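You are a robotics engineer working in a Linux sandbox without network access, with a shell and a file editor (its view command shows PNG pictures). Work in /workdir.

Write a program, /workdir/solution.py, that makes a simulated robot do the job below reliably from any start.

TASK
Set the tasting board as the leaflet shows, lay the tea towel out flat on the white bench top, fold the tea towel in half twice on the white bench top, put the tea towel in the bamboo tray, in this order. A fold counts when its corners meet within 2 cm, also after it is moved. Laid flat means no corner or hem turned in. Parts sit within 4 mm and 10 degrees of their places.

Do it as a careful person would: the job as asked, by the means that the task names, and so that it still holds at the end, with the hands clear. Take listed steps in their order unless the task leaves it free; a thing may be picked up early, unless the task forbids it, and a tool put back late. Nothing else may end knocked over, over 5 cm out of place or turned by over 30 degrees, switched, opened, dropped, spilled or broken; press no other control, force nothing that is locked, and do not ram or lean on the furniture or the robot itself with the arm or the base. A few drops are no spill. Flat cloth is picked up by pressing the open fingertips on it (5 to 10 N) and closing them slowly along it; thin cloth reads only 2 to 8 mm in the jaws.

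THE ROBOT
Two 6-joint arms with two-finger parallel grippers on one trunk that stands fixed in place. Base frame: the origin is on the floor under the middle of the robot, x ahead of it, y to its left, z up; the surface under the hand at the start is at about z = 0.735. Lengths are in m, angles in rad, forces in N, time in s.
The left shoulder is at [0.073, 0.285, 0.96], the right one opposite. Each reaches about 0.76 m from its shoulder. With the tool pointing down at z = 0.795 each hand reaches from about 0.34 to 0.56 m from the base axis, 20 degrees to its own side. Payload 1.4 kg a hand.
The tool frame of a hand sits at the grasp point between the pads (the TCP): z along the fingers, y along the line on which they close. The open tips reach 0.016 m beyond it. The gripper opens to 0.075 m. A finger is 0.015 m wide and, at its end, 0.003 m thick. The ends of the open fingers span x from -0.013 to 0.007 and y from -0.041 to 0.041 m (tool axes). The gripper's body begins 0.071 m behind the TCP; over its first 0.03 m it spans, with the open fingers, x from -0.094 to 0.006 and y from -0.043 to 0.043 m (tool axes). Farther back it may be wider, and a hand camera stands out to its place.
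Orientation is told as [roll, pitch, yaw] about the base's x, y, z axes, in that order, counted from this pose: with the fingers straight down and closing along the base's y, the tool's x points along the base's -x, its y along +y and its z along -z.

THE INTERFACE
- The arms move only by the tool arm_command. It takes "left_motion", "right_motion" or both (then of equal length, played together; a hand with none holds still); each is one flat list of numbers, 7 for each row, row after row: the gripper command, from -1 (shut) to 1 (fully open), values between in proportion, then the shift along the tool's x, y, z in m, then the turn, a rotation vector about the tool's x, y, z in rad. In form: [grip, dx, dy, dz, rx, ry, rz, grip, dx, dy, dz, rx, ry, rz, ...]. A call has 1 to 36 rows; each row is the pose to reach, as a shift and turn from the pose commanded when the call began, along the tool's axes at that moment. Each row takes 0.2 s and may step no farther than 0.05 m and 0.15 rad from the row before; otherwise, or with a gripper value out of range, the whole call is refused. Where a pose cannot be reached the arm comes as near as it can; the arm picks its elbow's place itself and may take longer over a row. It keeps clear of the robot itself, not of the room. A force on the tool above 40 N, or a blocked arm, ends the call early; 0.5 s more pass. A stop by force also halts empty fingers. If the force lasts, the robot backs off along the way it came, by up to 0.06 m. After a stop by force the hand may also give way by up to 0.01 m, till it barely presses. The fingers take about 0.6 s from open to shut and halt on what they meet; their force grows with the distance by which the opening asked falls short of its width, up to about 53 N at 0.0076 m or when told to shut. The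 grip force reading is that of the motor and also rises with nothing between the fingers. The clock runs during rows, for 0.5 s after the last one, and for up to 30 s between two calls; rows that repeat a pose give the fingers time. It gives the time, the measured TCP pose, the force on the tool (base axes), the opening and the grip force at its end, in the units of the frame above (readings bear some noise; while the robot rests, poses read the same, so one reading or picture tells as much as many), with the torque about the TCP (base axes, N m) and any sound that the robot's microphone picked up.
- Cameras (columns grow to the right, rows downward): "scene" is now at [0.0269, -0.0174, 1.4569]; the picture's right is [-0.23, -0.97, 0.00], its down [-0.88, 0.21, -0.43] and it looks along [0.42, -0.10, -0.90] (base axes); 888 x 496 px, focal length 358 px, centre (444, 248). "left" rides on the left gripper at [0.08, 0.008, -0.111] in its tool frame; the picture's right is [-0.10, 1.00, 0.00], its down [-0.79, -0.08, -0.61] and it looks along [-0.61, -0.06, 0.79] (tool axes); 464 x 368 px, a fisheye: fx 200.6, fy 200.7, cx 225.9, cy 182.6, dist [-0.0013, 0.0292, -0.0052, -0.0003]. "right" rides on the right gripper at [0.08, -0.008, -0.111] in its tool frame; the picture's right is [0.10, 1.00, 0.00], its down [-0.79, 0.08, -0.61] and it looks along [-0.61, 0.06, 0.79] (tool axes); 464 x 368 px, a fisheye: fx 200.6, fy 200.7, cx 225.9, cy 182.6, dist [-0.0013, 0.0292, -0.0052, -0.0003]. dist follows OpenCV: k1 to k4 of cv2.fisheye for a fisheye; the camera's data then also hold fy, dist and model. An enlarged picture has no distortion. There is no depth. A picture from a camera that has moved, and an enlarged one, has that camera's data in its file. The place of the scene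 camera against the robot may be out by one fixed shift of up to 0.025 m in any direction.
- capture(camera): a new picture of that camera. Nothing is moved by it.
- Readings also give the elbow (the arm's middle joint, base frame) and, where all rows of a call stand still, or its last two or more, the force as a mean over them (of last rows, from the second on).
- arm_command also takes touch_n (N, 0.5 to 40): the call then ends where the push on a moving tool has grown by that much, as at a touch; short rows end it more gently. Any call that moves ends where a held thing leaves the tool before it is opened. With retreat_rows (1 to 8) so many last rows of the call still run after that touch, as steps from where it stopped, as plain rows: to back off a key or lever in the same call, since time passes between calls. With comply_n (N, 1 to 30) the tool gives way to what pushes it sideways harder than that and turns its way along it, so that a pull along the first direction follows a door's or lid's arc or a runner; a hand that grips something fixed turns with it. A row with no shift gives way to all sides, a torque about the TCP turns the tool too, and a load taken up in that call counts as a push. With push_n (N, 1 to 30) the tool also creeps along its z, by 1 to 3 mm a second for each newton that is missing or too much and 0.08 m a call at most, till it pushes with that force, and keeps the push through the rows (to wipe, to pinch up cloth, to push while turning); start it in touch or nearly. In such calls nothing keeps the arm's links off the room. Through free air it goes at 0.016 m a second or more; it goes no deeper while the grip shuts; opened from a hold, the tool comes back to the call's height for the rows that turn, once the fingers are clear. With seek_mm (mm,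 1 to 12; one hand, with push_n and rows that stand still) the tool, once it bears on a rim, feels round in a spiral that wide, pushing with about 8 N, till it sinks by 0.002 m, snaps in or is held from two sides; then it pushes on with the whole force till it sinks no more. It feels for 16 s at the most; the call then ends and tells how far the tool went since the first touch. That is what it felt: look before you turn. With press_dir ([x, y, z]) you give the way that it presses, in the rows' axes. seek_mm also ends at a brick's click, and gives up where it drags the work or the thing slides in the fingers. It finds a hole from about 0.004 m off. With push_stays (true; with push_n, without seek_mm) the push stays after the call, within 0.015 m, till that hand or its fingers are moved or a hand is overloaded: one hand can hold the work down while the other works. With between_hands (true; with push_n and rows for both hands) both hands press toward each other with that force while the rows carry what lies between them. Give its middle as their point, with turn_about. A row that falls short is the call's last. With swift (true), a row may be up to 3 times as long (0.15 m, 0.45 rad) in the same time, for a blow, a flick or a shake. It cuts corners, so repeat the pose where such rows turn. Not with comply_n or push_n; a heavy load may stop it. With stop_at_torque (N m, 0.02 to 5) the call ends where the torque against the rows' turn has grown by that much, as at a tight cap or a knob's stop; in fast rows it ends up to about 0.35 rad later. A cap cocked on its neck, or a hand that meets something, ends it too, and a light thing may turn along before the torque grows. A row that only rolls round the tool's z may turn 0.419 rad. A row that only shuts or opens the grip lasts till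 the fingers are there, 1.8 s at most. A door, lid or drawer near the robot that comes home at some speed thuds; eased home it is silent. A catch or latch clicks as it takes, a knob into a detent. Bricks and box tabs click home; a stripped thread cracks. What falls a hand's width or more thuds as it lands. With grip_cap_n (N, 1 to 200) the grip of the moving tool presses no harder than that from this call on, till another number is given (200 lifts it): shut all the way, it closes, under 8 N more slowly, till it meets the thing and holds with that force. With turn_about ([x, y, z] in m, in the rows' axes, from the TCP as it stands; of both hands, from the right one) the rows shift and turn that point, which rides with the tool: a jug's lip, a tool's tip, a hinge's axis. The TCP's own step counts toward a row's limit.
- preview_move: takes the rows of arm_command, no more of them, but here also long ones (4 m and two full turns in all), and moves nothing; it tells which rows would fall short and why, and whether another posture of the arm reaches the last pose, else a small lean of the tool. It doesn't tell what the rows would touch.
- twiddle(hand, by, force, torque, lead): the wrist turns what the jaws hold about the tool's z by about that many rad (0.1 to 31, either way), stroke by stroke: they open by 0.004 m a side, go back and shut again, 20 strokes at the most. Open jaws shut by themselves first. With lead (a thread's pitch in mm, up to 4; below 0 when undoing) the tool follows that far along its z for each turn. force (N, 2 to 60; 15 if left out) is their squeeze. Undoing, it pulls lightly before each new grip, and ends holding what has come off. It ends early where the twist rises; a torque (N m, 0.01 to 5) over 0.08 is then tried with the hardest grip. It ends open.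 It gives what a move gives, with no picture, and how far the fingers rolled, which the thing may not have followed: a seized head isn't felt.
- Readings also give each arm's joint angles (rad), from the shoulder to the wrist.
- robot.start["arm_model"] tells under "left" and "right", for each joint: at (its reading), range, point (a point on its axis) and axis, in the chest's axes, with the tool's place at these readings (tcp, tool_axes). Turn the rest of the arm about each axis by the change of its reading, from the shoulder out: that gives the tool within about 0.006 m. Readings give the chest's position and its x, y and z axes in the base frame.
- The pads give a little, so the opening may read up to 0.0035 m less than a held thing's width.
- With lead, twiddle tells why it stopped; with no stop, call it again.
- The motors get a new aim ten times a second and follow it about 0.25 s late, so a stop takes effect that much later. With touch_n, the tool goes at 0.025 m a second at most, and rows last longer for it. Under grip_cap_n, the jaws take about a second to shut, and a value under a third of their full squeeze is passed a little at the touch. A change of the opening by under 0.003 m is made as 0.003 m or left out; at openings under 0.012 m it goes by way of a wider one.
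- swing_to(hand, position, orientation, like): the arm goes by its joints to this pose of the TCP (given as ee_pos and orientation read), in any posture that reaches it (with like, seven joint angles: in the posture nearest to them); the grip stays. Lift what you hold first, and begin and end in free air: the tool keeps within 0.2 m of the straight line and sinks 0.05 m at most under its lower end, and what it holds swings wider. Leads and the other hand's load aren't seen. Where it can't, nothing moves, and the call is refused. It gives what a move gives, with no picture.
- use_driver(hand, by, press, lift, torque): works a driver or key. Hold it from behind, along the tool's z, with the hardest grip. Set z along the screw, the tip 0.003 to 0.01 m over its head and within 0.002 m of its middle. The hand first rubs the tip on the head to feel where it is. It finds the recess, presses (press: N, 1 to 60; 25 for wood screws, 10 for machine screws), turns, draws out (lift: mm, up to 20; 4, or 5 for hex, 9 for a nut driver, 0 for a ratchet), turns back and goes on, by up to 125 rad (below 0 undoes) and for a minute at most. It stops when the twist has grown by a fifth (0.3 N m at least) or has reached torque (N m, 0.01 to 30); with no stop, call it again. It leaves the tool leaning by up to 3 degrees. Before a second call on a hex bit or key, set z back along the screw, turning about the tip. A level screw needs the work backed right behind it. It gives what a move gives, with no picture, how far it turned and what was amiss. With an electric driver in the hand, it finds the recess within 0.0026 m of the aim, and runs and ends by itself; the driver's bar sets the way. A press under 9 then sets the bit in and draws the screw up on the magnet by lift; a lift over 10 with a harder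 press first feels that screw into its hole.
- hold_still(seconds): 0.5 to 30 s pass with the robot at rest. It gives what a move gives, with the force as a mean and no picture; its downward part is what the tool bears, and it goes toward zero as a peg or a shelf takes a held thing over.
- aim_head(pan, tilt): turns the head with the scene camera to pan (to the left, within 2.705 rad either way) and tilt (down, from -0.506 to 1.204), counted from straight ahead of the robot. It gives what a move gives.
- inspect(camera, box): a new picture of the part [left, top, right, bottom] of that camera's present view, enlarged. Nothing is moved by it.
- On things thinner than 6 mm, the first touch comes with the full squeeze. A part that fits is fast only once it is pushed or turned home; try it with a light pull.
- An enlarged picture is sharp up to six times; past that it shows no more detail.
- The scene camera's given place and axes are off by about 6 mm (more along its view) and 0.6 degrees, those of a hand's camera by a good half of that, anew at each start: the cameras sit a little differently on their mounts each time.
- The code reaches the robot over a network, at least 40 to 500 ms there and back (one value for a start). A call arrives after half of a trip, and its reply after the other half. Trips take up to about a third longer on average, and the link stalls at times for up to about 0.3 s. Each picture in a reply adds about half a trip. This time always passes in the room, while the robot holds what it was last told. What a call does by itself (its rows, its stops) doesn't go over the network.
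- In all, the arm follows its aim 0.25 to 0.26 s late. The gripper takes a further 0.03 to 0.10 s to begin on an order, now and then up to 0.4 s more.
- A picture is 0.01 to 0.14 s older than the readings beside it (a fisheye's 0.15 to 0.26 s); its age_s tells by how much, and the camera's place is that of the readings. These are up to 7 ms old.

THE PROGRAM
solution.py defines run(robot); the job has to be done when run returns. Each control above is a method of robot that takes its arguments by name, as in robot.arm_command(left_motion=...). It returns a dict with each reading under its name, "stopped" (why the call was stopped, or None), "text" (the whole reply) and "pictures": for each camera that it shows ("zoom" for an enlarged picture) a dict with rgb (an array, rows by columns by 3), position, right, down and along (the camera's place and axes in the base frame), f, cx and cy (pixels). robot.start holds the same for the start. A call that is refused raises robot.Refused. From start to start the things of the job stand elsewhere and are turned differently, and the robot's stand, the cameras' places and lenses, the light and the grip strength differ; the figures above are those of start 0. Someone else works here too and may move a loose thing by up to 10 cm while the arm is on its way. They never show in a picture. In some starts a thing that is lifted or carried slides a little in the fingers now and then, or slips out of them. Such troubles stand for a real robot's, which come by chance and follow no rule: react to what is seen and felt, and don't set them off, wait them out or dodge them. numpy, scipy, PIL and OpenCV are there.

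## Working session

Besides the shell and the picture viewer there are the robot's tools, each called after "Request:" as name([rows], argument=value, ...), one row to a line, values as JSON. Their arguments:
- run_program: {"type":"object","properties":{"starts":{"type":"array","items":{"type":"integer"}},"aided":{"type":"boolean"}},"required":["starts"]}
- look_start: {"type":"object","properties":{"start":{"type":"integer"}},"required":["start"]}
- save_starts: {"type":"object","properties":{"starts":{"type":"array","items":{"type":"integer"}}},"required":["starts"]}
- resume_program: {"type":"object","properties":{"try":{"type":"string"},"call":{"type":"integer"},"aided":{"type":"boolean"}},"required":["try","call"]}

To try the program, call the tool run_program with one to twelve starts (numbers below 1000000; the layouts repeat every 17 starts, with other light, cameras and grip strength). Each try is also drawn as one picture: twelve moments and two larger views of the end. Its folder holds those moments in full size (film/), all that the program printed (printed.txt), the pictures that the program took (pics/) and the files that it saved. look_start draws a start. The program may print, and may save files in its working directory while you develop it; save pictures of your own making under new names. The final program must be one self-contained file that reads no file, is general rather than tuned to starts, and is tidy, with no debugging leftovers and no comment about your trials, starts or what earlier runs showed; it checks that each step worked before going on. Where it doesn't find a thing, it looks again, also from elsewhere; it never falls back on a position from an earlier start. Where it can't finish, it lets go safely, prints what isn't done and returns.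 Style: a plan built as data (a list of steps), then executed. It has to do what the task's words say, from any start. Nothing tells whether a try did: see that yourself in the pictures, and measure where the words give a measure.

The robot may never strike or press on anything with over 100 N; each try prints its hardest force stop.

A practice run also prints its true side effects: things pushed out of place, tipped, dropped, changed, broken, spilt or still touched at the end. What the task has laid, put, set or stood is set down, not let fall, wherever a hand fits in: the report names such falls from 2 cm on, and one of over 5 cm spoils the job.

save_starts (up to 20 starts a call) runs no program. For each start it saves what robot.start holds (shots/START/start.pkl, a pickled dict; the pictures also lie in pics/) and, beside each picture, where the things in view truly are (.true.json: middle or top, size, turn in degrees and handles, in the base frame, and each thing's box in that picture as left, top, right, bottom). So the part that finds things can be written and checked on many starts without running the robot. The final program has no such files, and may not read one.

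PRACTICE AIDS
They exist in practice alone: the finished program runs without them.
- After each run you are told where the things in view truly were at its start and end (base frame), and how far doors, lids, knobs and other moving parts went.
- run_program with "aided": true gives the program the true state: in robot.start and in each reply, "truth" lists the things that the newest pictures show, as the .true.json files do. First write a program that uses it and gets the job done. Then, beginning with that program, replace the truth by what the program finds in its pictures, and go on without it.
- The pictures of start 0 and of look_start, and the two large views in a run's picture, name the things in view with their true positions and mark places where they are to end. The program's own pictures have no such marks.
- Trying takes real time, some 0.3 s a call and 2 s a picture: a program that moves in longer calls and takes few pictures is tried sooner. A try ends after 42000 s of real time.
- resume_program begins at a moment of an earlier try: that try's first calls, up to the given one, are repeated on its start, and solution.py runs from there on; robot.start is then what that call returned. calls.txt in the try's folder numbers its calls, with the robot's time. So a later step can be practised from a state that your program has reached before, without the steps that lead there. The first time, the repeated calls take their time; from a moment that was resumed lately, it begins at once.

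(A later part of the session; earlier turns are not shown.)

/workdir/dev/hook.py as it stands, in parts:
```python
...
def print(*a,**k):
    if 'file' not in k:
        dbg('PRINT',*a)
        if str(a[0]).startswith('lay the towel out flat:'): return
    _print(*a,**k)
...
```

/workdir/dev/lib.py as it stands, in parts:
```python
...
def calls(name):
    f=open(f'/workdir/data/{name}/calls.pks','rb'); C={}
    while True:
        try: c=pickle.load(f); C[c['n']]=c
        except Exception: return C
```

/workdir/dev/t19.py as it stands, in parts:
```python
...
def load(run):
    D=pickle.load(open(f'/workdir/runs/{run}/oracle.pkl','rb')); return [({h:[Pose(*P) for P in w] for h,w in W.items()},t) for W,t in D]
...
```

```bash
cd /workdir; cat src/g_tea.py; sed -n 1,266p src/f_world.py
```

```text
# ---------------------------------------------------------------- setting the board

Grasp = namedtuple("Grasp", "ease hand lean take put")  # take, put: the tool's yaw at both ends
LEANS = (-0.3, -0.15, 0.0, 0.12, 0.25, 0.38, 0.5, 0.62)
YAWS = np.radians(np.arange(0, 360, 10))
PART_GRIP = 20.0


def holding(kind, place, yaw, lean):
    """The tool's pose when it holds a part that stands in this place."""
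    R = tool_axes(yaw, lean)
    return Pose(place.p + UP * kind.held_at - R[:, 2] * (TIP - kind.sunk), R)


def open_for(kind, taking):
    return min(kind.width + (0.024 if taking else 0.012), FULL_OPENING)


def ease_table(job, hand, kind, place, taking, without=None):
    """How well a hand can hold a part in a place, for each lean and each yaw from the part's own."""
    room, cloth = Room(job.blocks(without)), Room(b for b in job.cloth_blocks if norm(b.pose.p - place.p) < 0.12)
    balls = hand_balls(open_for(kind, taking))
    sight = np.array([[0.08 * share, 0, -0.111 * share, 0.0] for share in (0.25, 0.4, 0.55, 0.7)])
    cone, body = sight + np.outer([0.022, 0.018, 0.014, 0.009], [0, 0, 0, 1]), Room(ROBOT_BLOCKS)
    table = np.full((len(LEANS), len(YAWS)), -9.0)
    for (i, lean), (j, turn) in itertools.product(enumerate(LEANS), enumerate(YAWS)):
        askew = abs(math.sin(turn)) if kind is POT else 0.0
        tool = holding(kind, place, place.yaw + turn, lean)
        reach = min(job.rig.slack(hand, tool), job.rig.slack(hand, tool.shifted(0.045 * UP)) + 0.15) / 0.7
        if askew > 0.58 or reach < 0:
            continue
        clear = min(room.gap(tool, balls) / 0.013, room.gap(tool, sight) / 0.01 + 0.5,
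                    body.gap(tool.shifted(0.05 * UP), cone) / 0.02 + 0.6)
        cost = 0.5 * lean ** 2 + 0.15 * max(lean, -4 * lean) + 0.3 * askew ** 2 + 0.03 * abs(wrap(place.yaw + turn - facing_out(hand, tool.p)))
        cost += 12 * min(max(0.006 - cloth.gap(tool, balls), 0), 0.03)
        cost += sum(0.3 for who, tried in job.failed
                    if who == hand and norm(tried.p - tool.p) < 0.03 and norm(rotvec(tried.R.T @ tool.R)) < 0.3)
        if clear > 0.1:
            table[i, j] = min(reach, clear, 1.0) - cost
    return table


def best_grasp(hand, kind, start, takes, goal, puts):
    """The best way for one hand to move a part, from the ease tables at both ends."""
    pairs = np.minimum(takes[:, :, None], puts[:, None, :]) + 0.3 * (takes[:, :, None] + puts[:, None, :])
    if kind is POT:
        pairs = np.where(np.eye(len(YAWS), dtype=bool), pairs, -99.0)
    i, j, k = np.unravel_index(pairs.argmax(), pairs.shape)
    return Grasp(min(takes[i, j], puts[i, k]), hand, LEANS[i], start.yaw + YAWS[j], goal.yaw + YAWS[k])


def free_spots(job, kind, without=None):
    """Places on the bare bench with room for a part and the fingers."""
    room = Room(job.blocks(without) + job.cloth_blocks)
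    grid = lifted(list(itertools.product(np.arange(0.24, 0.6, 0.04), np.arange(-0.6, 0.61, 0.04))), BENCH_Z)
    need = 0.075 if kind is POT else 0.055
    return [p for p, free in zip(grid, room.distance(grid)) if free > need and job.in_open(p, 0.06)]


def plan_move(job, part, goal):
    """A grasp that takes a part to its goal, or to a stop on the bench from where another grasp does; or None."""
    kind = part.kind
    takes = {hand: ease_table(job, hand, kind, part.pose, True, part) for hand in SIDES}
    puts = {hand: ease_table(job, hand, kind, goal, False, part) for hand in SIDES}
    direct = max(best_grasp(hand, kind, part.pose, takes[hand], goal, puts[hand]) for hand in SIDES)
    best = (direct.ease + 0.15, direct, None)
    if direct.ease < 0.25:
        spots = sorted(free_spots(job, kind, part), key=lambda p: sum(
            min(abs(norm(p[:2] - shoulder(hand)[:2]) - 0.38) + 0.1 * (ease.max() < 0.3) * 9 for hand, ease in end.items())
            for end in (takes, puts)) + 0.1 * norm(p - part.pose.p))
        for spot, yaw in itertools.product(spots[:6], np.arange(8) * np.pi / 4 if kind is POT else [0.0]):
            stop = upright(spot, yaw)
            there = {hand: ease_table(job, hand, kind, stop, True, part) for hand in SIDES}
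            first = max(best_grasp(hand, kind, part.pose, takes[hand], stop, there[hand]) for hand in SIDES)
            second = max(best_grasp(hand, kind, stop, there[hand], goal, puts[hand]) for hand in SIDES)
            best = max(best, (min(first.ease, second.ease), first, stop), key=lambda option: option[0])
    return best[1:] if best[1].ease > -2 else None


def draw_board_in(job):
    """Sets the fingertips in an empty seat and draws the board a little toward the nearer shoulder, if there is room."""
    rig, hand = job.rig, min(SIDES, key=lambda each: norm(job.board.p - shoulder(each)))
    spot = min((job.board(seat.place.p) for seat in SEATS if seat.kind is CUP and seat.name not in job.placed),
               key=lambda p: norm(p - shoulder(hand)))
    yaw, others = facing_out(hand, spot), Room(block for part in job.loose for block in part_blocks(part))
    tool = max((tips_at(spot, tool_axes(yaw, lean)) for lean in LEANS), key=lambda pose: min(rig.slack(hand, pose), 0.6))
    pull = -0.045 * at(heading(yaw), 0)
    if rig.slack(hand, tool) < 0.1 or others.distance(border_of(slab_corners(job.board, BOARD_HALF)) + pull).min() < 0.02:
        return
    job.come_to({hand: drawn_in(rig, hand, tool.shifted(0.05 * UP))}, 0.012)
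    if not job.sight_board(hand, job.hand_view(hand), job.on_board()):
        rig.move({hand: [tool.shifted(0.02 * UP), tool]}, pace=0.008, then_press=4.0)
        rig.move({hand: [rig.pose(hand).shifted(pull)]}, pace=0.006, press=4.0)
        lift_off(job, [hand])


def fit_in_hand_view(job, hand, view, kind, edges, guess, *slacks):
    """A part's pose in an enlarged picture by a hand's camera; a later (shift, tilt) counts if it fits clearly better."""
    reach = (0.06 if kind is POT else 0.035) + 1.5 * slacks[-1][0]
    close = job.rig.zoom(hand, view, guess(UP * kind.height * 0.6) + reach * np.concatenate([np.eye(3), -np.eye(3)]))
    fits = [fit_part(edges, close, guess, shift, tilt, job.finger_mask(hand, close)) for shift, tilt in slacks]
    fit = max(enumerate(fits), key=lambda each: each[1].share - 0.1 * each[0])[1]
    dbg("shares", *[each.share for each in fits])
    if fit.share < 0.45:
        raise Trouble(f"the hand's camera doesn't show the {kind.name} clearly")
    if kind is POT:
        return spout_turn(close, fit.pose, np.arange(-0.6, 0.61, 0.1)), close
    return fit.pose, close


def sight_part(job, hand, part, far):
    """Sets a hand right by a standing part as its camera sees it."""
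    view, kind, guess = job.hand_view(hand), part.kind, part.pose
    if far:
        if hand not in job.offsets:
            with contextlib.suppress(Trouble):
                job.sight_board(hand, view, job.on_board())
        lift = guess.p[2] - BENCH_Z
        view.pose = view.pose.shifted(-UP * lift)
        spots = spots_of(kind, view, guess.p, 0.1)
        view.pose = view.pose.shifted(UP * lift)
        spot = min(spots, key=lambda s: norm(s - guess.p[:2]), default=guess.p[:2])
        if norm(spot - guess.p[:2]) < 0.045:
            guess = Pose(at(spot, guess.p[2]), guess.R)
    seen, close = fit_in_hand_view(job, hand, view, kind, kind.edges, guess, (0.01, 0.04) if far else (0.004, 0.015))
    dbg("part seen", (seen.p - part.pose.p) * 1e3, np.degrees(rotvec(seen.R @ part.pose.R.T)))
    if norm(seen.p[:2] - part.pose.p[:2]) > 0.04 or abs(wrap(seen.yaw - part.pose.yaw)) > 0.3:
        raise Trouble(f"the {kind.name} isn't where it was")
    job.rig.register(hand, [view, close], Pose(seen.p, turn_between(UP, seen.R[:, 2])), upright(part.pose.p))


def take(job, part, grasp):
    rig, hand, kind = job.rig, grasp.hand, part.kind
    tool = holding(kind, part.pose, grasp.take, grasp.lean)
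    job.failed.append((hand, tool))
    job.come_to({hand: drawn_in(rig, hand, tool.shifted(UP * (0.06 if kind is POT else 0.05)))}, open_for(kind, True))
    sight_part(job, hand, part, True)
    above = tool.shifted(UP * (kind.height - kind.held_at + kind.sunk + 0.008))
    rig.move({hand: [drawn_in(rig, hand, above, 0.0)]}, pace=0.015)
    sight_part(job, hand, part, False)
    rig.move({hand: [above.toward(tool, 0.3), tool]}, pace=0.008)
    for _ in range(3):
        sight_part(job, hand, part, False)
        if norm(rig.pose(hand).p - tool.p) < 0.0022:
            break
        rig.settle(hand, tool)
    dbg("at grasp", tool.inverse()(rig.pose(hand).p) * 1e3)
    rig.grip([hand], kind.width + 0.005)
    rig.grip([hand], 0.0, grip_cap_n=PART_GRIP)
    rig.grip([hand], 0.0, rows=3)
    dbg("width", rig.width(hand), rig.state[hand + "_finger_force"])
    if abs(rig.width(hand) - kind.width) > 0.005:
        raise Trouble(f"the fingers missed the {kind.name}")
    standing = part.pose if kind is POT else upright(part.pose.p, grasp.take)
    job.held[hand] = Part(kind, rig.pose(hand).inverse() @ standing)
    job.loose = [other for other in job.loose if other is not part]
    job.failed.pop()


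def sight_held(job, hand, view, edges):
    """Finds how the part sits in the fingers; gives its pose in the room."""
    rig, (kind, held) = job.rig, job.held[hand]
    if rig.width(hand) < kind.width - 0.008:
        raise Trouble(f"the {kind.name} has slipped out")
    seen, _ = fit_in_hand_view(job, hand, view, kind, edges, rig.pose(hand) @ held, (0.0015, 0.015), (0.006, 0.12))
    job.held[hand] = Part(kind, rig.pose(hand).inverse() @ seen)
    dbg("held", (job.held[hand].pose.p - held.p) * 1e3, np.degrees(rotvec(job.held[hand].pose.R @ held.R.T)))
    return seen


def tool_for(job, hand, place):
    """The tool's pose that has the held part in this place."""
    return place @ job.held[hand].pose.inverse()


def carry(job, hand, place):
    """Takes the held part low over the other things to a place."""
    rig, (kind, held) = job.rig, job.held[hand]
    body = np.concatenate([kind.body[::8], POT_LIMBS[:, :3]]) if kind is POT else kind.body[::8]
    balls = np.concatenate([hand_balls(kind.width), np.insert(held(body), 3, 0.002, axis=1)])
    tool = tool_for(job, hand, place)
    way = way_over(rig, hand, tool.at_height(max(tool.p[2], rig.pose(hand).p[2] + 0.015)), balls,
                   Room(job.blocks() + job.cloth_blocks))
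    rig.move({hand: way[:1]}, pace=0.015)
    rig.move({hand: way[1:]})


def let_go(job, hand):
    rig, kind = job.rig, job.held.pop(hand).kind
    rig.grip([hand], open_for(kind, False), rows=2)
    rig.move({hand: [drawn_in(rig, hand, rig.pose(hand).shifted(0.028 * UP), 0.0)]}, pace=0.012)


def stand_on_bench(job, hand, place):
    rig = job.rig
    carry(job, hand, place.shifted(0.02 * UP))
    with contextlib.suppress(Trouble):
        sight_held(job, hand, job.hand_view(hand), job.held[hand].kind.edges)
    rig.move({hand: [tool_for(job, hand, place.shifted(0.012 * UP))]}, pace=0.015)
    for depth in (0.006, 0.012, 0.018):
        tool = tool_for(job, hand, place.shifted(-depth * UP))
        rig.move({hand: [tool]}, pace=0.004)
        if rig.pose(hand).p[2] > tool.p[2] + 0.004:
            break
    let_go(job, hand)


def seat_pose(job, seat):
    """Where a part belongs now; the lid goes by the pot as it stands."""
    if seat.kind is LID:
        return job.board @ upright(at(job.placed["teapot"].p, seat.place.p[2]))
    return job.board @ seat.place


def misfit(seen, place):
    """A part's distance from its place, its height over it and its tilt."""
    return norm((seen.p - place.p)[:2]), seen.p[2] - place.p[2], math.acos(min(seen.R[2, 2], 1.0))


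def yaw_for_seat(job, grasp, seat):
    """The best yaw of the tool for putting the held part in its seat."""
    place = seat_pose(job, seat)
    eases = ease_table(job, grasp.hand, seat.kind, place, False)[LEANS.index(grasp.lean)]
    if seat.kind is POT:
        turn = tool_yaw(tool_for(job, grasp.hand, place)) - place.yaw
        eases = np.where(np.abs(wrap(YAWS - turn)) < YAWS[1], eases, -9)
    if eases.max() < -2:
        raise Trouble("the board has been moved out of this grasp's reach")
    return place.yaw + YAWS[eases.argmax()]


def set_in_seat(job, grasp, seat):
    """Lowers the held part into its seat by eye."""
    rig, hand, kind, yaw = job.rig, grasp.hand, seat.kind, grasp.put

    def goal(height):
        place = seat_pose(job, seat)
        return upright(place.p + height * UP, place.yaw if kind is POT else yaw)

    def tool_over(height):
        """The tool's pose for the part at this height, as upright as the arm can have it."""
        now = rig.pose(hand) @ job.held[hand].pose
        tools = [tool_for(job, hand, Pose(goal(height).p, now.toward(goal(height), share).R)) for share in (1, 0.5, 0)]
        return next((tool for tool in tools if rig.slack(hand, tool) > 0.02), tools[-1])

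    carry(job, hand, goal(kind.drop + 0.02))
    sunk = False
    for attempt in range(16):
        view = job.hand_view(hand)
        if not sunk or kind is CUP:
            sight_held(job, hand, view, kind.seated_edges if kind is LID else kind.edges)
        if job.sight_board(hand, view, job.on_board() + [Part(kind, rig.pose(hand) @ job.held[hand].pose)]):
            yaw = yaw_for_seat(job, grasp, seat)
            carry(job, hand, goal(kind.drop + 0.02))
            continue
        seen = rig.pose(hand) @ job.held[hand].pose
        off, height, tilt = misfit(seen, goal(0))
        dbg("seat", sunk, (seen.p - goal(0).p) * 1e3, np.degrees(tilt), np.degrees(wrap(seen.yaw - goal(0).yaw)))
        if height < 0.0018 and off < 0.003:
            return
        sunk = not sunk and height < kind.drop + 0.007 and off < kind.play * (1 + attempt / 16)
        if sunk:
            rig.settle(hand, rig.pose(hand).shifted(-(height + 0.002) * UP), sink=True)
        else:
            rig.settle(hand, tool_over(kind.drop + (0.004 if attempt else 0.006)))
    raise Trouble(f"the {kind.name} doesn't go into its place")


def look_round(job, kind):
    """Has the hands' cameras look for parts of a kind that the scene camera doesn't show."""
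    for hand in sorted(SIDES, key=lambda each: norm(job.board.p - shoulder(each))):
        tune(job, hand)
        job.come_to({hand: Pose(shoulder(hand) + [0.29, 0, -0.03], TOOL_DOWN)}, FULL_OPENING)
        found = [part for part in job.loose_parts(hand, job.hand_view(hand)) if part.kind is kind]
        job.park()
        if found:
            job.loose += found
            return found
    raise Unseen(f"no loose {kind.name} is in view")


def place_part(job, seat):
    """Puts a loose part of the right kind in a seat and checks how it sits."""
    if seat.name in job.placed:
        return
    for _ in range(3):
        job.survey()
        goal = seat_pose(job, seat)
        parts = sorted((part for part in job.loose if part.kind is seat.kind), key=lambda p: norm(p.pose.p - goal.p))
        if not parts and seat in seats_filled(job.board_view, job.board, 2.0):
            job.placed[seat.name] = seat.place
< truncated lines 292-319 >
....board @ seat.place).p[2])


def check_board(job):
    """Takes the parts that have left their seats for loose again."""
    filled = set()
    for _ in range(3):
        job.survey()
        filled.update(seat.name for seat in seats_filled(job.board_view, job.board, 2.0))
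        if filled >= set(job.placed):
            return
    job.placed = {name: place for name, place in job.placed.items() if name in filled}
# ---------------------------------------------------------------- what is where

BRISK = {"pace": 0.044, "turn": 0.135}
OPEN_HAND = hand_balls(0.05)
HEAD_PANS, HEAD_TILT = (0.0, -0.35, 0.35), 1.05
PATIENCE = 10000.0  # seconds after which the towel is not laid out anew


def parked(hand):
    return Pose(np.array([0.06, 0.56 * SIDES[hand], 0.97]), tool_axes(1.5 * SIDES[hand]))


def part_blocks(part):
    pose, kind = upright(part.pose.p, part.pose.yaw), part.kind
    base = pose.p[2]
    if kind is LID:
        return [Block(pose, np.zeros(2), kind.radius, base + 0.013), Block(pose, np.zeros(2), 0.007, base + kind.height)]
    blocks = [Block(pose, np.zeros(2), kind.radius, base + kind.height)]
    if kind is POT:
        blocks.append(Block(pose, np.array([0.048, 0.0]), 0.005, base + 0.045))
    return blocks


class Job:
    """The robot and what is known of the bench."""

    def __init__(self, robot):
        self.rig = Rig(robot)
        self.scene = self.board_view = None  # the last pictures of the whole bench and of the board
        self.bench = self.board = self.leaflet = self.tray = None
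        self.placed = {}  # by seat name: the part's pose in the board's axes
        self.loose, self.cloth_blocks = [], []
        self.held = {}  # by hand: the part in it, posed in the tool's axes
        self.tuned = set()  # the hands whose cameras have been set against their fingers
        self.offsets = {}  # by hand: its offset as set by the board or the tray, and at each good pinch since then
        self.twists = {}  # by hand: its twist as set by the board or the tray, and by each sight of the flat towel since
        self.failed = []  # ways of taking hold that came to nothing
        self.misses = dict.fromkeys(SIDES, 0)  # by hand: how many pinches in a row it has missed
        self.outer = {}  # by hand that holds the towel's edge: the side of the outer finger along the tool's y
        self.place = None  # where the towel is laid out; x points away from the robot
        self.folds = []  # for each fold, the way from the loose edges to its crease
        self.creases = []  # the ways to edges that are likely creases, each with the towel's area up to which that holds
        self.lays = 0  # how often the towel has been lifted to open it
        self.setbacks = 0  # how many of these lays in a row came to nothing
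        self.mended = {}  # by the number of a flaw in the towel: how large it was at each try to mend it
        self.curled_end = 1.0  # 1 if the flat towel's far right corner stood higher than the far left one, else -1
        self.turned_over = False  # whether it lies as it was turned over, with its far hem turned in
        self.pans = itertools.cycle(HEAD_PANS)
        self.chance = np.random.default_rng(0)

    def has_time(self):
        return self.rig.state["clock"] < PATIENCE

    def turn_head(self):
        """Aims the scene camera at the bench, another way each time, if it rides on the head."""
        with contextlib.suppress(Trouble, AttributeError):
            self.rig.call("aim_head", pan=next(self.pans), tilt=HEAD_TILT)

    def blocks(self, without=None, tray_open=False):
        blocks = [*ROBOT_BLOCKS, Block(self.board, BOARD_HALF, 0.0, BOARD_Z)]
        if self.leaflet:
            blocks.append(self.leaflet)
        if self.tray and tray_open:
            wall = upright([TRAY_HALF[0] - 0.004, 0, 0])
            blocks += [Block(self.tray @ upright([0, 0, 0], side * np.pi / 2) @ wall, np.array([0.004, TRAY_HALF[1]]), 0.0,
                             TRAY_RIM_Z) for side in range(4)]
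        elif self.tray:
            blocks.append(Block(self.tray, TRAY_HALF, 0.0, TRAY_RIM_Z))
        return blocks + [block for part in self.on_board() + self.loose if part is not without
                         for block in part_blocks(part)]

    def on_board(self):
        return [Part(seat.kind, self.board @ self.placed[seat.name]) for seat in SEATS if seat.name in self.placed]

    def in_open(self, point, margin):
        """Whether a point is on the bench, and neither on nor behind the leaflet."""
        behind = self.leaflet and beyond_edge(self.leaflet.pose @ upright([0.3, 0, 0]),
                                              self.leaflet.half + [0.31, 0.1], point) < 0
        return beyond_edge(self.bench, BENCH_HALF, point) < -margin and not behind

    def over(self, hand, pose, z, least=0.05):
        """A pose at a height over another, drawn in till it is in reach and clear of the leaflet."""
        pose = drawn_in(self.rig, hand, pose.at_height(z), least)
        for _ in range(24 if self.leaflet else 0):
            if Room([self.leaflet]).gap(pose, OPEN_HAND) > 0.02:
                break
            pose = pose.shifted(-0.005 * at(heading(facing_out(hand, pose.p)), 0))
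        return pose

    def round_to(self, hand, a, b):
        """The way of an empty hand between two poses well over the bench."""
        return [self.over(hand, pose, pose.p[2], 0.0) for pose in way_round(self.rig, hand, a, b)]

    def rising(self, hand):
        """The way that lifts an empty hand well over the things on the bench."""
        pose = self.rig.pose(hand)
        return [self.over(hand, pose, z) for z in (0.83, 0.9) if z > pose.p[2] + 0.015] or [pose]

    def park(self, wanted=SIDES):
        """Takes the arms out of the scene camera's view."""
        rig = self.rig
        hands = [hand for hand in wanted if norm(rig.pose(hand).p - parked(hand).p) > 0.05]
        for hand in [hand for hand in hands if hand not in self.held and rig.opening[hand] < 0.001]:
            rig.grip([hand], 0.036)
        for hand in [hand for hand in hands if not rig.elbow_up(hand)]:
            rig.swing(hand, parked(hand))
            hands.remove(hand)
        ways = {hand: self.rising(hand) for hand in hands}
        if ways:
            rig.move({hand: way + self.round_to(hand, way[-1], parked(hand)) for hand, way in ways.items()}, **BRISK)
        for hand in [hand for hand in wanted if hand in rig.unsure]:
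            rig.swing(hand, parked(hand))

    def way_to(self, hand, pose):
        """The way of an empty hand to well over a pose."""
        up = self.rising(hand)
        return up + self.round_to(hand, up[-1], self.over(hand, pose, max(pose.p[2], 0.9), 0.3))

    def parted(self, poses):
        """Poses of the hands, moved aside toward their shoulders as far as it takes for them to rise and turn freely."""
        balls, room = hand_balls(0.04), Room(self.blocks())
        for _ in range(15 if len(poses) > 1 else 0):
            if self.rig.gap(poses, balls) > 0.05:
                break
            steps = {hand: pose.shifted(0.01 * at(unit((shoulder(hand) - pose.p)[:2] + [0.25, 0]), 0))
                     for hand, pose in poses.items()}
            poses = {hand: step if room.gap(step, balls) > 0.015 and self.rig.slack(hand, step) > 0.02 else poses[hand]
                     for hand, step in steps.items()}
        return poses

    def come_to(self, goals, opening):
        """Brings empty hands down to poses from above."""
        rig, aside = self.rig, self.parted(goals)
        rig.move({hand: self.way_to(hand, pose) for hand, pose in aside.items()}, opening, **BRISK)
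        rig.move({hand: [self.over(hand, pose, max(pose.p[2], 0.84), 0.02), pose] + [goals[hand]] * (aside is not goals)
                  for hand, pose in aside.items()})

    def survey(self):
        """Looks the bench over with the arms out of the way; gives the picture."""
        rig = self.rig
        self.park()
        view = self.scene = rig.look("scene")
        if norm(view.pose.p[:2] - WORK_MIDDLE) > 1.5 * (view.pose.p[2] - BENCH_Z):
            raise Unseen("the scene camera sees the bench too nearly edge-on to work by")
        if self.tray is None:
            tray, score = find_tray(view, WORK_MIDDLE, 0.75, [])
            self.tray = levelled(tray, BENCH_Z) if score > 0.75 else None
        board, close = board_in_scene(rig, view, self.tray)
        if self.board is None:
            rig.shift_camera("scene", [view, close], UP * (BOARD_Z - board.p[2]))
            board = board.at_height(BOARD_Z)
            self.bench = find_bench(view, robot_mask(rig, view))
            self.placed = {seat.name: seat.place for seat in seats_filled(close, board)}
        else:
            board = Pose(close.on_level(close.project(board.p), BOARD_Z), board.R)
        self.board, self.board_view = levelled(board, BOARD_Z), close
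        self.leaflet = find_leaflet(view, self.bench, self.board) or self.leaflet
        others = [block for block in (Block(self.board, BOARD_HALF, 0.0, BOARD_Z), self.leaflet) if block]
        tray, score = find_tray(view, WORK_MIDDLE, 0.75, others)
        if score > 0.55:
            self.tray = levelled(tray, BENCH_Z)
        self.cloth_blocks = self.heap_blocks(view)
        self.loose = self.loose_parts("scene", view) if len(self.placed) < len(SEATS) else []
        dbg("survey", self.board.p, np.degrees(self.board.yaw), list(self.placed), *[(p.kind.name, p.pose.p.round(3).tolist()) for p in self.loose])
        return view

    def heap_blocks(self, view):
        """Posts that stand for the crumpled towel."""
        chart = Chart(WORK_MIDDLE, 0.6, 0.005, BENCH_Z + 0.01)
        cloth = (chart.draw(view, is_cloth(view)) > 0.5) & (beyond_edge(self.bench, BENCH_HALF, chart.points) < -0.02)
        depth = ndimage.distance_transform_edt(opened(cloth, 1))[::4, ::4] * chart.cell
        return [Block(upright(point), np.zeros(2), 0.011, BENCH_Z + min(0.02 + inset, 0.055))
                for point, inset in zip(chart.points[::4, ::4][depth > 0], depth[depth > 0])]

    def loose_parts(self, camera, view):
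        parts = []
        for kind in (POT, LID, CUP):
            for spot in spots_of(kind, view, WORK_MIDDLE, 0.75):
                taken = any(norm(spot - part.pose.p[:2]) < 0.033 for part in self.on_board() + parts)
                if taken or not self.in_open(spot, 0.005):
                    continue
                base = BOARD_Z - 0.002 if beyond_edge(self.board, BOARD_HALF, spot) < 0 else BENCH_Z
                middle = view.on_level(view.project(at(spot, BENCH_Z + 0.7 * kind.height)), base + 0.7 * kind.height)
                close = self.rig.zoom(camera, view, middle + 0.065 * np.concatenate([np.eye(3), -np.eye(3)]))
                fit = fit_part(kind.edges, close, upright(at(middle, base)), [0.005, 0.005, 0.0005], 0.01)
                if fit.share > 0.5:
                    pose = spout_turn(close, fit.pose, np.arange(-3.1, 3.2, 0.1)) if kind is POT else fit.pose
                    parts.append(Part(kind, levelled(pose, base)))
                else:
                    dbg("not a", kind.name, spot, fit.share)
        return parts

    def hand_view(self, hand):
        """A picture by a hand's camera, whose place is set against the fingertips at the first chance."""
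        rig = self.rig
        view = rig.look(hand)
        if hand not in self.tuned and hand not in self.held and rig.width(hand) > 0.03:
            tool = rig.pose(hand)
            fit = fit_pose([view], lambda eye, reach: finger_edges(rig.width(hand)), tool,
                           [0.004, 0.004, 0.004, 0, 0, 0], [0.006, 0.004, 0.002, 0.001])
            dbg("fingers", hand, tool.inverse()(fit.pose.p), fit.share)
            if fit.share > 0.7:
                rig.shift_camera(hand, [view], tool.p - fit.pose.p)
                self.tuned.add(hand)
        return view

    def finger_mask(self, hand, view):
        tool = self.rig.pose(hand)
        return view.covered([tool(cloud) for cloud in finger_clouds(self.rig.width(hand))], 2).astype(np.float32)

    def sight_board(self, hand, view, parts=()):
        """Sets a hand right by the board as its camera sees it; True if the board is not where it was."""
        hidden = np.maximum(not_board(view), view.covered([part.pose(part.kind.body) for part in parts], 3))
        seen = sight_slab(view, self.board, BOARD_HALF, board_edges, hidden)
        moved = norm(seen.p - self.board.p) > 0.035 or abs(wrap(seen.yaw - self.board.yaw)) > 0.17
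        if moved:
            self.board = levelled(seen, BOARD_Z)
        self.rig.register(hand, [view], seen, self.board)
        self.offsets[hand], self.twists[hand] = [self.rig.offset[hand]], [self.rig.twist[hand]]
        return moved

    def sight_tray(self, hand, view):
        """Sets a hand right by the tray as its camera sees it."""
        rim = self.tray.at_height(TRAY_RIM_Z)
        seen = sight_slab(view, rim, TRAY_HALF, tray_edges, not_board(view))
        if norm(seen.p - rim.p) > 0.04:
            raise Trouble("the tray isn't where it was")
        self.rig.register(hand, [view], seen, rim)
        self.offsets[hand], self.twists[hand] = [self.rig.offset[hand]], [self.rig.twist[hand]]

    def stray(self, hand):
        """How far a hand's offset is from its usual one."""
        return self.rig.offset[hand] - np.median(self.offsets[hand], 0)


def sight_slab(view, guess, half, edges, hidden):
    """The pose of the board or the tray in a picture by a hand's camera."""
    def fitted(start, reaches):
        return fit_pose([view], edges, start, [0.012, 0.012, 0.008, 0.04, 0.04, 0.08],
                        [*reaches, 0.006, 0.003, 0.002, 0.001], [hidden])

    fit = fitted(guess, [])
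    if fit.share < 0.75:
        chart = Chart(guess.p, 0.27, 0.004, guess.p[2])
        rough, _ = find_slab(chart, wood_evidence(view, chart), half, guess.yaw + np.arange(-0.6, 0.61, 0.06))
        fit = max(fit, *(fitted(start, reaches) for start in (guess, rough) for reaches in ([0.012], [0.02, 0.012])),
                  key=lambda f: f.share)
    dbg("slab seen", (fit.pose.p - guess.p) * 1e3, np.degrees(rotvec(fit.pose.R @ guess.R.T)), fit.share)
    if fit.share < 0.5:
        raise Trouble("the hand's camera doesn't show the board or the tray clearly")
    return fit.pose


def tune(job, hand):
    """Has a hand look at the tray or the board, unless it has been set right by one of them."""
    if hand in job.offsets:
        return
    slab = min((slab for slab in (job.tray, job.board) if slab), key=lambda s: norm((s.p - shoulder(hand))[:2]))
    yaw = facing_out(hand, slab.p)
    pose = Pose(at(slab.p[:2] - 0.06 * heading(yaw), 0.87), tool_axes(yaw, 0.1))
    job.come_to({hand: drawn_in(job.rig, hand, pose, 0.4)}, 0.05)
    view = job.hand_view(hand)
    if slab is job.tray:
        job.sight_tray(hand, view)
    else:
        job.sight_board(hand, view, job.on_board())
```

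```bash
cd /workdir; sed -n 283,322p src/g_tea.py; for s in 264 269; do echo == $s; grep -n "sit right" runs/072_start$s/dbg.txt | head -3; n=$(grep -n "sit right" runs/072_start$s/dbg.txt | head -1 | cut -d: -f1); sed -n "$((n-14)),$((n+6))p" runs/072_start$s/dbg.txt | cut -c1-200; done
```

```text
    """Puts a loose part of the right kind in a seat and checks how it sits."""
    if seat.name in job.placed:
        return
    for _ in range(3):
        job.survey()
        goal = seat_pose(job, seat)
        parts = sorted((part for part in job.loose if part.kind is seat.kind), key=lambda p: norm(p.pose.p - goal.p))
        if not parts and seat in seats_filled(job.board_view, job.board, 2.0):
            job.placed[seat.name] = seat.place
            return
        parts = parts or look_round(job, seat.kind)
        part, move = next(((part, move) for part in parts for move in [plan_move(job, part, goal)] if move), (None, None))
        if not move:
            if min(norm((goal.p - shoulder(hand))[:2]) for hand in SIDES) > 0.55:
                draw_board_in(job)
            raise Trouble(f"no hand can move the {seat.kind.name}")
        grasp, stop = move
        dbg("grasp", seat.name, *grasp, stop and stop.p)
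        take(job, part, grasp)
        if stop is None:
            break
        stand_on_bench(job, grasp.hand, stop if seat.kind is POT else upright(stop.p, grasp.put))
    else:
        raise Trouble(f"the {seat.kind.name} can't be brought to its place")
    hand = grasp.hand
    set_in_seat(job, grasp, seat)
    guess = job.rig.pose(hand) @ job.held[hand].pose
    let_go(job, hand)
    view = job.hand_view(hand)
    job.sight_board(hand, view, job.on_board() + [Part(seat.kind, guess)])
    seen, _ = fit_in_hand_view(job, hand, view, seat.kind, seat.kind.seated_edges, guess, (0.0015, 0.015), (0.005, 0.1))
    off, height, tilt = misfit(seen, job.board @ seat.place)
    turn = abs(wrap(seen.yaw - job.board.yaw)) if seat.kind is POT else 0.0
    dbg("PLACED", seat.name, (job.board.inverse()(seen.p) - seat.place.p) * 1e3, np.degrees(tilt), np.degrees(turn))
    if off > 0.0033 or height > 0.55 * seat.kind.drop or tilt > 0.1 or turn > 0.12:
        raise Trouble(f"the {seat.kind.name} doesn't sit right")
    job.placed[seat.name] = job.board.inverse() @ levelled(seen, (job.board @ seat.place).p[2])


def check_board(job):
== 264
545: 712  567.5 PRINT put the cup 3 in its place: the cup doesn't sit right
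 699  557.8 slab seen [ 0.451 -0.382 -0.477] [-0.204 -0.047 -0.008] 0.8814
 699  557.8 seat True [ 1.789 -1.131  2.819] 0.3588 -0.2365
 703  560.9 shares 1.0 1.0
 703  560.9 held [ 0.215 -0.032 -0.064] [-0.066 -0.094  0.   ]
 703  560.9 slab seen [-0.218 -0.227  0.428] [ 0.182  0.127 -0.017] 0.9167
 703  560.9 seat False [ 0.91  -0.675  9.781] 0.4945 -0.0469
 707  563.5 shares 0.9853 0.9853
 707  563.5 held [ 0.042 -0.139  0.181] [-0.02   0.126 -0.   ]
 707  563.5 slab seen [0.29  0.663 0.492] [-0.349  0.347 -0.127] 0.8966
 707  563.5 seat True [ 1.782 -2.382  1.454] 1.037 0.3049
 711  567.5 slab seen [-0.046  0.455  0.782] [ 0.26  -0.518  0.298] 0.9254
 712  567.5 shares 0.0 1.0
 712  567.5 PLACED cup 3 [ 1.927  1.724 -0.695] 14.1441 0.0
 712  567.5  
 712  567.5 PRINT put the cup 3 in its place: the cup doesn't sit right
 718  574.2 not a cup [ 0.476 -0.498] 0.3125
 719  574.2 not a cup [ 0.288 -0.646] 0.0
 720  574.2 not a cup [0.692 0.532] 0.0
 721  574.2 not a cup [ 0.228 -0.644] 0.0
 722  574.2 not a cup [ 0.442 -0.646] 0.0
 723  574.2 not a cup [0.518 0.534] 0.1458
== 269
223: 310  286.8 PRINT put the cup 3 in its place: the cup doesn't sit right
 297  276.6 slab seen [0.097 0.025 0.355] [-0.252 -0.348  0.095] 0.8667
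 297  276.6 seat False [-1.657 -0.234  3.463] 1.0311 0.0559
 301  279.9 shares 0.9722 0.9722
 301  279.9 held [-0.1   -0.293 -0.016] [ 0.004 -0.046 -0.   ]
 301  279.9 slab seen [-0.06  -0.1   -0.609] [0.421 0.263 0.048] 0.873
 301  279.9 seat False [ 0.681 -1.058 11.888] 0.7179 -0.1725
 305  282.9 shares 0.8873 0.8873
 305  282.9 held [-0.021  0.245 -0.179] [-0.034 -0.054  0.   ]
 305  282.9 slab seen [0.264 0.906 0.517] [-0.503  0.099 -0.072] 0.8667
 305  282.9 seat True [ 1.168 -1.985  1.568] 0.7095 -0.1657
 309  286.8 slab seen [-0.166 -1.369  0.038] [ 0.793 -0.18   0.149] 0.8955
 310  286.8 shares 0.0 0.9896
 310  286.8 PLACED cup 3 [1.007 1.784 0.181] 14.1116 0.0
 310  286.8  
 310  286.8 PRINT put the cup 3 in its place: the cup doesn't sit right
 316  294.0 not a cup [ 0.49  -0.506] 0.3021
 317  294.0 not a cup [0.706 0.564] 0.0
 318  294.0 not a cup [0.508 0.562] 0.0938
 319  294.0 not a cup [0.45  0.562] 0.0938
 319  294.0 survey [ 0.521 -0.422  0.751] -86.9521 ['teapot', 'lid', 'cup 1', 'cup 2']
 319  294.0 STEP lay the towel out flat
```

```bash
cd /workdir; grep -n "lengthwise\|PREVIEW\|within reach\|FOLDED\|slide \|crease pinches" runs/072_start273/dbg.txt | tail -32 | cut -c1-260; echo; grep -n "TRUE down\|TRUE round\|TRUE shut\|get round" runs/072_start270/dbg.txt | tail -30 | cut -c1-130
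```

```text
1568:2232 3768.5 PREVIEW ok
1576:2246 3794.9 PREVIEW ok
1596:2270 3829.2 PREVIEW ok
1597:2270 3829.2 crease pinches ('right', [0.432, -0.18], [-0.01, 0.12, -0.99], 1.69, 0.83) ('left', [0.398, 0.095], [0.01, -0.12, -0.99], -1.45, 0.89)
1627:2311 3895.8 FOLDED 1 [0.297 0.146 0.295 0.145] [0.298 0.156 0.298 0.156] [0.001 0.001 0.002 0.007] 0.513
1628:2311 3895.8 PREVIEW ok
1635:2323 3924.7 PREVIEW ok
1646:2338 3948.3 FOLDED 1 [0.299 0.147 0.296 0.147] [0.299 0.157 0.299 0.157] [0.001 0.002 0.002 0.007] 0.5199
1647:2338 3948.3 PREVIEW ok
1669:2374 4011.2 PREVIEW ok
1688:2404 4057.7 STEP turn the towel lengthwise
1689:2404 4057.7 lengthwise (0.0, -0.03) 0.3 1.0
1692:2408 4075.8 FOLDED 1 [0.295 0.149 0.297 0.145] [0.298 0.153 0.298 0.153] [0.001 0.002 0.004 0.006] 0.5164
1693:2408 4075.8 slide right 4.9374 1.9389 [ 0.481 -0.059] [ 0.432 -0.094  0.752] 0.046
1704:2424 4110.1 FOLDED 1 [0.297 0.145 0.292 0.148] [0.148 0.301 0.148 0.301] [0.003 0.003 0.007 0.002] 0.5056
1709:2427 4110.1 FOLDED 1 [0.297 0.145 0.292 0.148] [0.148 0.301 0.148 0.301] [0.004 0.002 0.007 0.002] 0.5056
1710:2427 4110.1 lengthwise (0.0, -0.03) 0.3 1.0
1713:2430 4110.1 FOLDED 1 [0.297 0.145 0.292 0.148] [0.147 0.301 0.147 0.301] [0.003 0.003 0.007 0.002] 0.5056
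1714:2430 4110.1 slide left 4.8946 0.0778 [ 0.423 -0.122] [ 0.433 -0.095  0.753] -1.2567
1725:2446 4157.5 FOLDED 1 [0.295 0.145 0.297 0.148] [0.149 0.301 0.149 0.301] [0.002 0.002 0.009 0.003] 0.5103
1727:2446 4157.5 PRINT fold the towel in half again: the towel had to be moved within reach
1730:2449 4157.5 FOLDED 1 [0.295 0.145 0.297 0.148] [0.149 0.301 0.149 0.301] [0.002 0.002 0.01  0.003] 0.5102
1731:2449 4157.5 lengthwise (-0.025, -0.03) 0.3 1.0
1734:2452 4157.5 FOLDED 1 [0.295 0.145 0.297 0.148] [0.149 0.301 0.149 0.301] [0.002 0.002 0.009 0.003] 0.5102
1735:2452 4157.5 slide left 4.8927 0.0478 [ 0.433 -0.1  ] [ 0.408 -0.097  0.753] -1.2328
1746:2468 4205.3 FOLDED 1 [0.294 0.145 0.296 0.149] [0.15 0.3  0.15 0.3 ] [0.002 0.002 0.009 0.004] 0.51
1748:2468 4205.3 PRINT fold the towel in half again: the towel had to be moved within reach
1751:2471 4205.3 FOLDED 1 [0.294 0.145 0.296 0.149] [0.15 0.3  0.15 0.3 ] [0.001 0.002 0.009 0.004] 0.51
1752:2471 4205.3 PREVIEW ok
1753:2471 4205.3 crease pinches ('right', [0.437, -0.146], [-0.23, 0.62, -0.75], 1.93, 0.61) ('left', [0.396, -0.036], [0.25, -0.67, -0.7], -1.21, np.float64(0.18))
1784:2518 4283.7 FOLDED 2 [0.142 0.153 0.158 0.167] [0.154 0.164 0.154 0.164] [0.002 0.008 0.003 0.024] 0.2737
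1785:2518 4283.7 PREVIEW ok

1078:1598 2344.3 TRUE shut 0.47 0.766 [[551, 121, 736], [562, -94, 763], [349, -159, 742], [588, -102, 737]] ('l', [563, 106, 736]
1083:1607 2361.7 TRUE down 0.47 0.773 [[511, 130, 736], [510, -91, 773], [264, -96, 742], [545, -107, 739]] ('l', [528, 110, 739],
1102:1632 2401.8 TRUE shut 0.45 0.776 [[546, 152, 746], [526, -90, 776], [316, -99, 736], [538, -105, 739]] ('l', [348, -89, 736],
1107:1639 2418.3 TRUE down 0.4 0.775 [[472, -165, 736], [334, -76, 775], [310, 107, 736], [315, -88, 738]] ('l', [338, 85, 743], 2
1125:1667 2469.0 TRUE shut 0.45 0.766 [[463, -167, 738], [321, -96, 757], [272, 145, 743], [303, -109, 737]] ('l', [326, -96, 736]
1130:1679 2495.1 TRUE down 0.36 0.765 [[305, -125, 746], [332, 114, 755], [488, 217, 742], [301, 128, 765]] ('l', [329, 119, 744],
1149:1706 2535.5 TRUE shut 0.36 0.768 [[365, -104, 736], [374, 131, 744], [464, 198, 738], [255, 115, 738]] ('l', [467, 164, 736],
1154:1714 2551.8 TRUE down 0.39 0.78 [[542, -187, 736], [425, -8, 756], [514, 127, 736], [366, -60, 746]] ('l', [530, 99, 735], 3.
1172:1741 2595.1 TRUE shut 0.42 0.774 [[551, -199, 736], [426, 6, 761], [552, 140, 736], [387, -37, 736]] ('l', [534, 122, 736], 6
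1177:1749 2611.2 TRUE down 0.47 0.771 [[539, -148, 740], [312, -32, 745], [329, 128, 736], [323, -108, 736]] ('l', [328, 106, 739]
1199:1777 2655.1 TRUE shut 0.47 0.768 [[542, -136, 742], [304, -30, 746], [318, 119, 736], [306, -105, 737]] ('l', [329, 100, 736]
1204:1785 2670.8 TRUE down 0.46 0.776 [[562, -79, 741], [330, -21, 745], [315, 126, 753], [322, -96, 737]] ('l', [339, 105, 736], 
1223:1813 2713.7 TRUE shut 0.52 0.762 [[546, -71, 742], [318, -29, 745], [280, 162, 748], [305, -101, 737]] ('l', [330, -98, 735],
1228:1821 2730.9 TRUE down 0.78 0.772 [[320, -114, 748], [541, -118, 738], [534, 173, 744], [324, 153, 739]] ('l', [339, 112, 745]
1305:1918 2852.5 TRUE shut 0.85 0.752 [[281, -121, 744], [518, -142, 738], [545, 147, 744], [300, 163, 738]] ('l', [334, 144, 736]
1329:1953 2909.1 TRUE shut 0.69 0.763 [[425, -123, 745], [272, -112, 741], [300, 183, 739], [444, 159, 738]] ('l', [330, 167, 736]
1334:1961 2925.0 TRUE down 0.82 0.757 [[589, -138, 741], [344, -120, 749], [339, 157, 740], [589, 149, 736]] ('l', [373, 149, 736]
1439:2118 3143.2 TRUE shut 0.87 0.752 [[564, -154, 741], [316, -132, 752], [313, 149, 742], [571, 135, 736]] ('l', [374, 134, 736]
1465:2155 3201.2 TRUE shut 0.65 0.751 [[278, -116, 744], [417, -125, 751], [414, 159, 745], [309, 177, 737]] ('l', [338, 159, 736]
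1470:2163 3216.8 TRUE down 0.85 0.752 [[331, -130, 741], [561, -120, 736], [594, 154, 736], [341, 162, 738]] ('l', [372, 146, 736]
1517:2232 3311.9 TRUE shut 0.85 0.75 [[312, -134, 742], [554, -117, 736], [565, 162, 736], [332, 148, 749]] ('l', [359, 141, 736],
1580:2322 3436.6 TRUE shut 0.75 0.751 [[444, -127, 745], [269, -117, 736], [285, 177, 736], [449, 154, 745]] ('l', [314, 160, 735]
1585:2330 3452.2 TRUE down 0.84 0.759 [[597, -129, 740], [342, -133, 740], [340, 157, 736], [587, 157, 736]] ('l', [370, 148, 735]
1621:2375 3517.4 TRUE shut 0.86 0.752 [[570, -134, 741], [315, -135, 745], [312, 159, 742], [562, 157, 736]] ('l', [446, 147, 736]
1734:2536 3770.6 TRUE shut 0.42 0.768 [[520, 48, 743], [519, 46, 736], [293, 47, 736], [298, 45, 738]] ('l', [412, 18, 738], 3.8) 
1790:2618 3896.3 TRUE down [0.063 0.223 1.91 ] [1.8, 1.6, 6.5] 0.26 0.75 [[496, -58, 743], [492, -57, 736], [485, -59, 737], [490,
1791:2619 3897.1 TRUE round [-4.537 -2.277  1.2  ] [0.1, 1.1, -1.3] 0.26 0.75 [[496, -58, 743], [492, -57, 736], [485, -59, 737], 
1792:2620 3898.5 TRUE round [ -1.837 -20.577   2.3  ] [1.0, 0.5, -1.4] 0.26 0.75 [[496, -61, 743], [492, -60, 736], [485, -62, 737
1793:2621 3900.2 TRUE round [ -2.037 -45.377   4.9  ] [-0.4, 0.0, 0.1] 0.26 0.753 [[496, -85, 743], [492, -84, 736], [485, -86, 73
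1795:2625 3904.6 TRUE shut 0.26 0.753 [[495, -84, 744], [491, -85, 736], [485, -87, 737], [489, -75, 736]] ('l', [437, 59, 743], 4
```

```bash
cd /workdir; grep -H "PLACED" runs/0[4-7]*/dbg.txt | awk '{t=$(NF-1); if (t>4) print}' | cut -c1-140; grep -h "PLACED" runs/0[4-7]*/dbg.txt | wc -l; cat > dev/z1.py <<'E'
import sys,pickle,numpy as np
np.set_printoptions(precision=1,suppress=True,linewidth=200)
name,a,b=sys.argv[1],int(sys.argv[2]),int(sys.argv[3]); f=open(f'/workdir/data/{name}/calls.pks','rb')
while True:
    try: c=pickle.load(f)
    except Exception: break
    if a<=c['n']<=b:
        for h in('left','right'):
            if h+'_motion' in c['k']:
                s=c['st']; print(c['n'],h[0],'aim0',np.array(c['aim'][h][0])*1e3,'pos',np.array(s[h+'_ee_pos'])*1e3,np.degrees(s[h+'_orientation']),'w',s[h+'_gripper_width'],s[h+'_contact_force'],len(c['k'][h+'_motion'])//7)
E
python3 dev/z1.py 072_start264 696 712; python3 dev/z1.py 072_start269 298 310; grep "grasp cup 3" runs/072_start26[49]/dbg.txt; sed -n 1,117p src/d_things.py | grep -n "CUP\|Kind" ; grep -n "def drawn_in" -A14 src/*.py; cd dev; python3 raw.py 3 450 072_start264:706,711,712 072_start269:304,309,310
```

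```text
runs/072_start264/dbg.txt: 712  567.5 PLACED cup 3 [ 1.927  1.724 -0.695] 14.1441 0.0
runs/072_start269/dbg.txt: 310  286.8 PLACED cup 3 [1.007 1.784 0.181] 14.1116 0.0
runs/072_start272/dbg.txt: 174  137.4 PLACED cup 1 [ 1.189 -1.048 -7.566] 6.3149 0.0
runs/072_start272/dbg.txt: 223  177.5 PLACED cup 1 [ 0.699 -1.141 -2.866] 4.9309 0.0
186
696 r aim0 [ 469.  -485.6  782.5] pos [ 471.5 -486.5  780.7] [ -1.   -2.2 -40. ] w 0.0465 [-1.8, 1.2, 3.0] 4
700 r aim0 [ 469.3 -485.8  771.4] pos [ 471.3 -486.8  789.1] [ -0.5  -2.4 -39.8] w 0.0465 [4.9, -0.5, 0.1] 6
704 r aim0 [ 468.7 -485.7  782.2] pos [ 471.  -487.3  780.9] [ -0.5  -2.6 -39.8] w 0.0465 [-1.3, 0.6, 2.2] 4
708 r aim0 [ 468.2 -485.8  770.1] pos [ 471.3 -486.9  781.2] [ -0.4  -2.5 -39.5] w 0.0606 [-0.6, 0.4, 0.3] 2
709 r aim0 [ 468.2 -485.8  770.1] pos [ 470.6 -486.6  805.2] [ -0.4  -2.  -39.6] w 0.0606 [-1.4, 0.6, -1.7] 3
298 r aim0 [ 472.8 -472.4  781.1] pos [ 475.9 -473.6  791.9] [ -2.7   2.1 -35.9] w 0.0469 [1.2, -0.4, 0.9] 6
302 r aim0 [ 473.2 -472.   784.7] pos [ 476.2 -473.5  782.2] [ -2.7   2.  -35.9] w 0.0469 [-3.2, 1.1, 4.0] 4
306 r aim0 [ 473.2 -472.1  771.4] pos [ 476.  -473.4  781.6] [ -2.4   2.  -36. ] w 0.0609 [-0.5, 0.0, 0.0] 2
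307 r aim0 [ 473.2 -472.1  771.4] pos [ 475.4 -473.9  807.5] [ -2.4   2.2 -36.1] w 0.0609 [6.5, -2.0, -2.1] 3
runs/072_start264/dbg.txt: 294  219.2 grasp cup 3 0.9915 right 0.0 5.4105 -0.7085 None
runs/072_start264/dbg.txt: 410  314.3 grasp cup 3 0.9827 right 0.0 5.0615 -0.7086 None
runs/072_start264/dbg.txt: 524  412.7 grasp cup 3 0.9826 right 0.0 5.0615 -0.7086 None
runs/072_start264/dbg.txt: 634  502.9 grasp cup 3 0.9826 right 0.0 5.0615 -0.7087 None
runs/072_start269/dbg.txt: 230  212.3 grasp cup 3 0.9934 right 0.0 -0.0 -0.645 None
runs/072_start269/dbg.txt: 244  227.5 grasp cup 3 0.9934 right 0.0 5.7596 -0.6451 None
7:CUP_SEATS = np.array([[-0.0673, -0.0405], [0.0, -0.0405], [0.0673, -0.0405]])
8:POT_SEAT_RADIUS, CUP_SEAT_RADIUS = 0.0228, 0.0158
30:        edges += [ring(CUP_SEAT_RADIUS, 0.0, "-light", 0.012, seat, 36) for seat in CUP_SEATS]
60:CUP_BODY = turned([(14.5, 0), (22, 18), (24.3, 26), (25, 35)])
66:CUP_MOUTH, POT_MOUTH = 0.0225, 0.0191
70:    return [ring(CUP_MOUTH, 0.0334, "glaze", 0.012, count=96)]
96:Kind = namedtuple("Kind", "name body edges seated_edges radius height width held_at sunk drop play")
97:CUP = Kind("cup", CUP_BODY, cup_edges, cup_edges, 0.025, 0.035, 0.049, 0.028, 0.009, SEAT_DEPTH, 0.0011)
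98:POT = Kind("teapot", POT_BODY, pot_edges, seated_pot_edges, 0.029, 0.048, 0.057, 0.027, 0.011, SEAT_DEPTH, 0.0011)
99:LID = Kind("lid", LID_BODY, lid_edges, seated_lid_edges, 0.022, 0.027, 0.0125, 0.022, 0.005, 0.007, 0.0016)
src/d_space.py:71:def drawn_in(rig, hand, pose, least=0.2):
src/d_space.py-72-    """The pose, brought toward the shoulder, or else away from the robot, as far as it takes for the arm to reach it."""
src/d_space.py-73-    out = at(heading(facing_out(hand, pose.p)), 0)
src/d_space.py-74-    shifts = [*np.outer(np.arange(0, 0.2, 0.005), -out), *np.outer(np.arange(0.01, 0.1, 0.01), [1, 0, 0]),
src/d_space.py-75-              *np.outer(np.arange(0.02, 0.2, 0.02), out)]
src/d_space.py-76-    return next((pose.shifted(by) for by in shifts if rig.slack(hand, pose.shifted(by)) > least), pose)
src/d_space.py-77-
src/d_space.py-78-
src/d_space.py-79-def way_round(rig, hand, a, b):
src/d_space.py-80-    """Poses from a to b round the shoulder, with the wrist turning the way that it can."""
src/d_space.py-81-    ends = []
src/d_space.py-82-    for pose in (a, b):
src/d_space.py-83-        out = facing_out(hand, pose.p)
src/d_space.py-84-        ends.append([out, norm((pose.p - shoulder(hand))[:2]), wrap(tool_yaw(pose) - out), pose.p[2]])
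src/d_space.py-85-    ends = np.array(ends)
```

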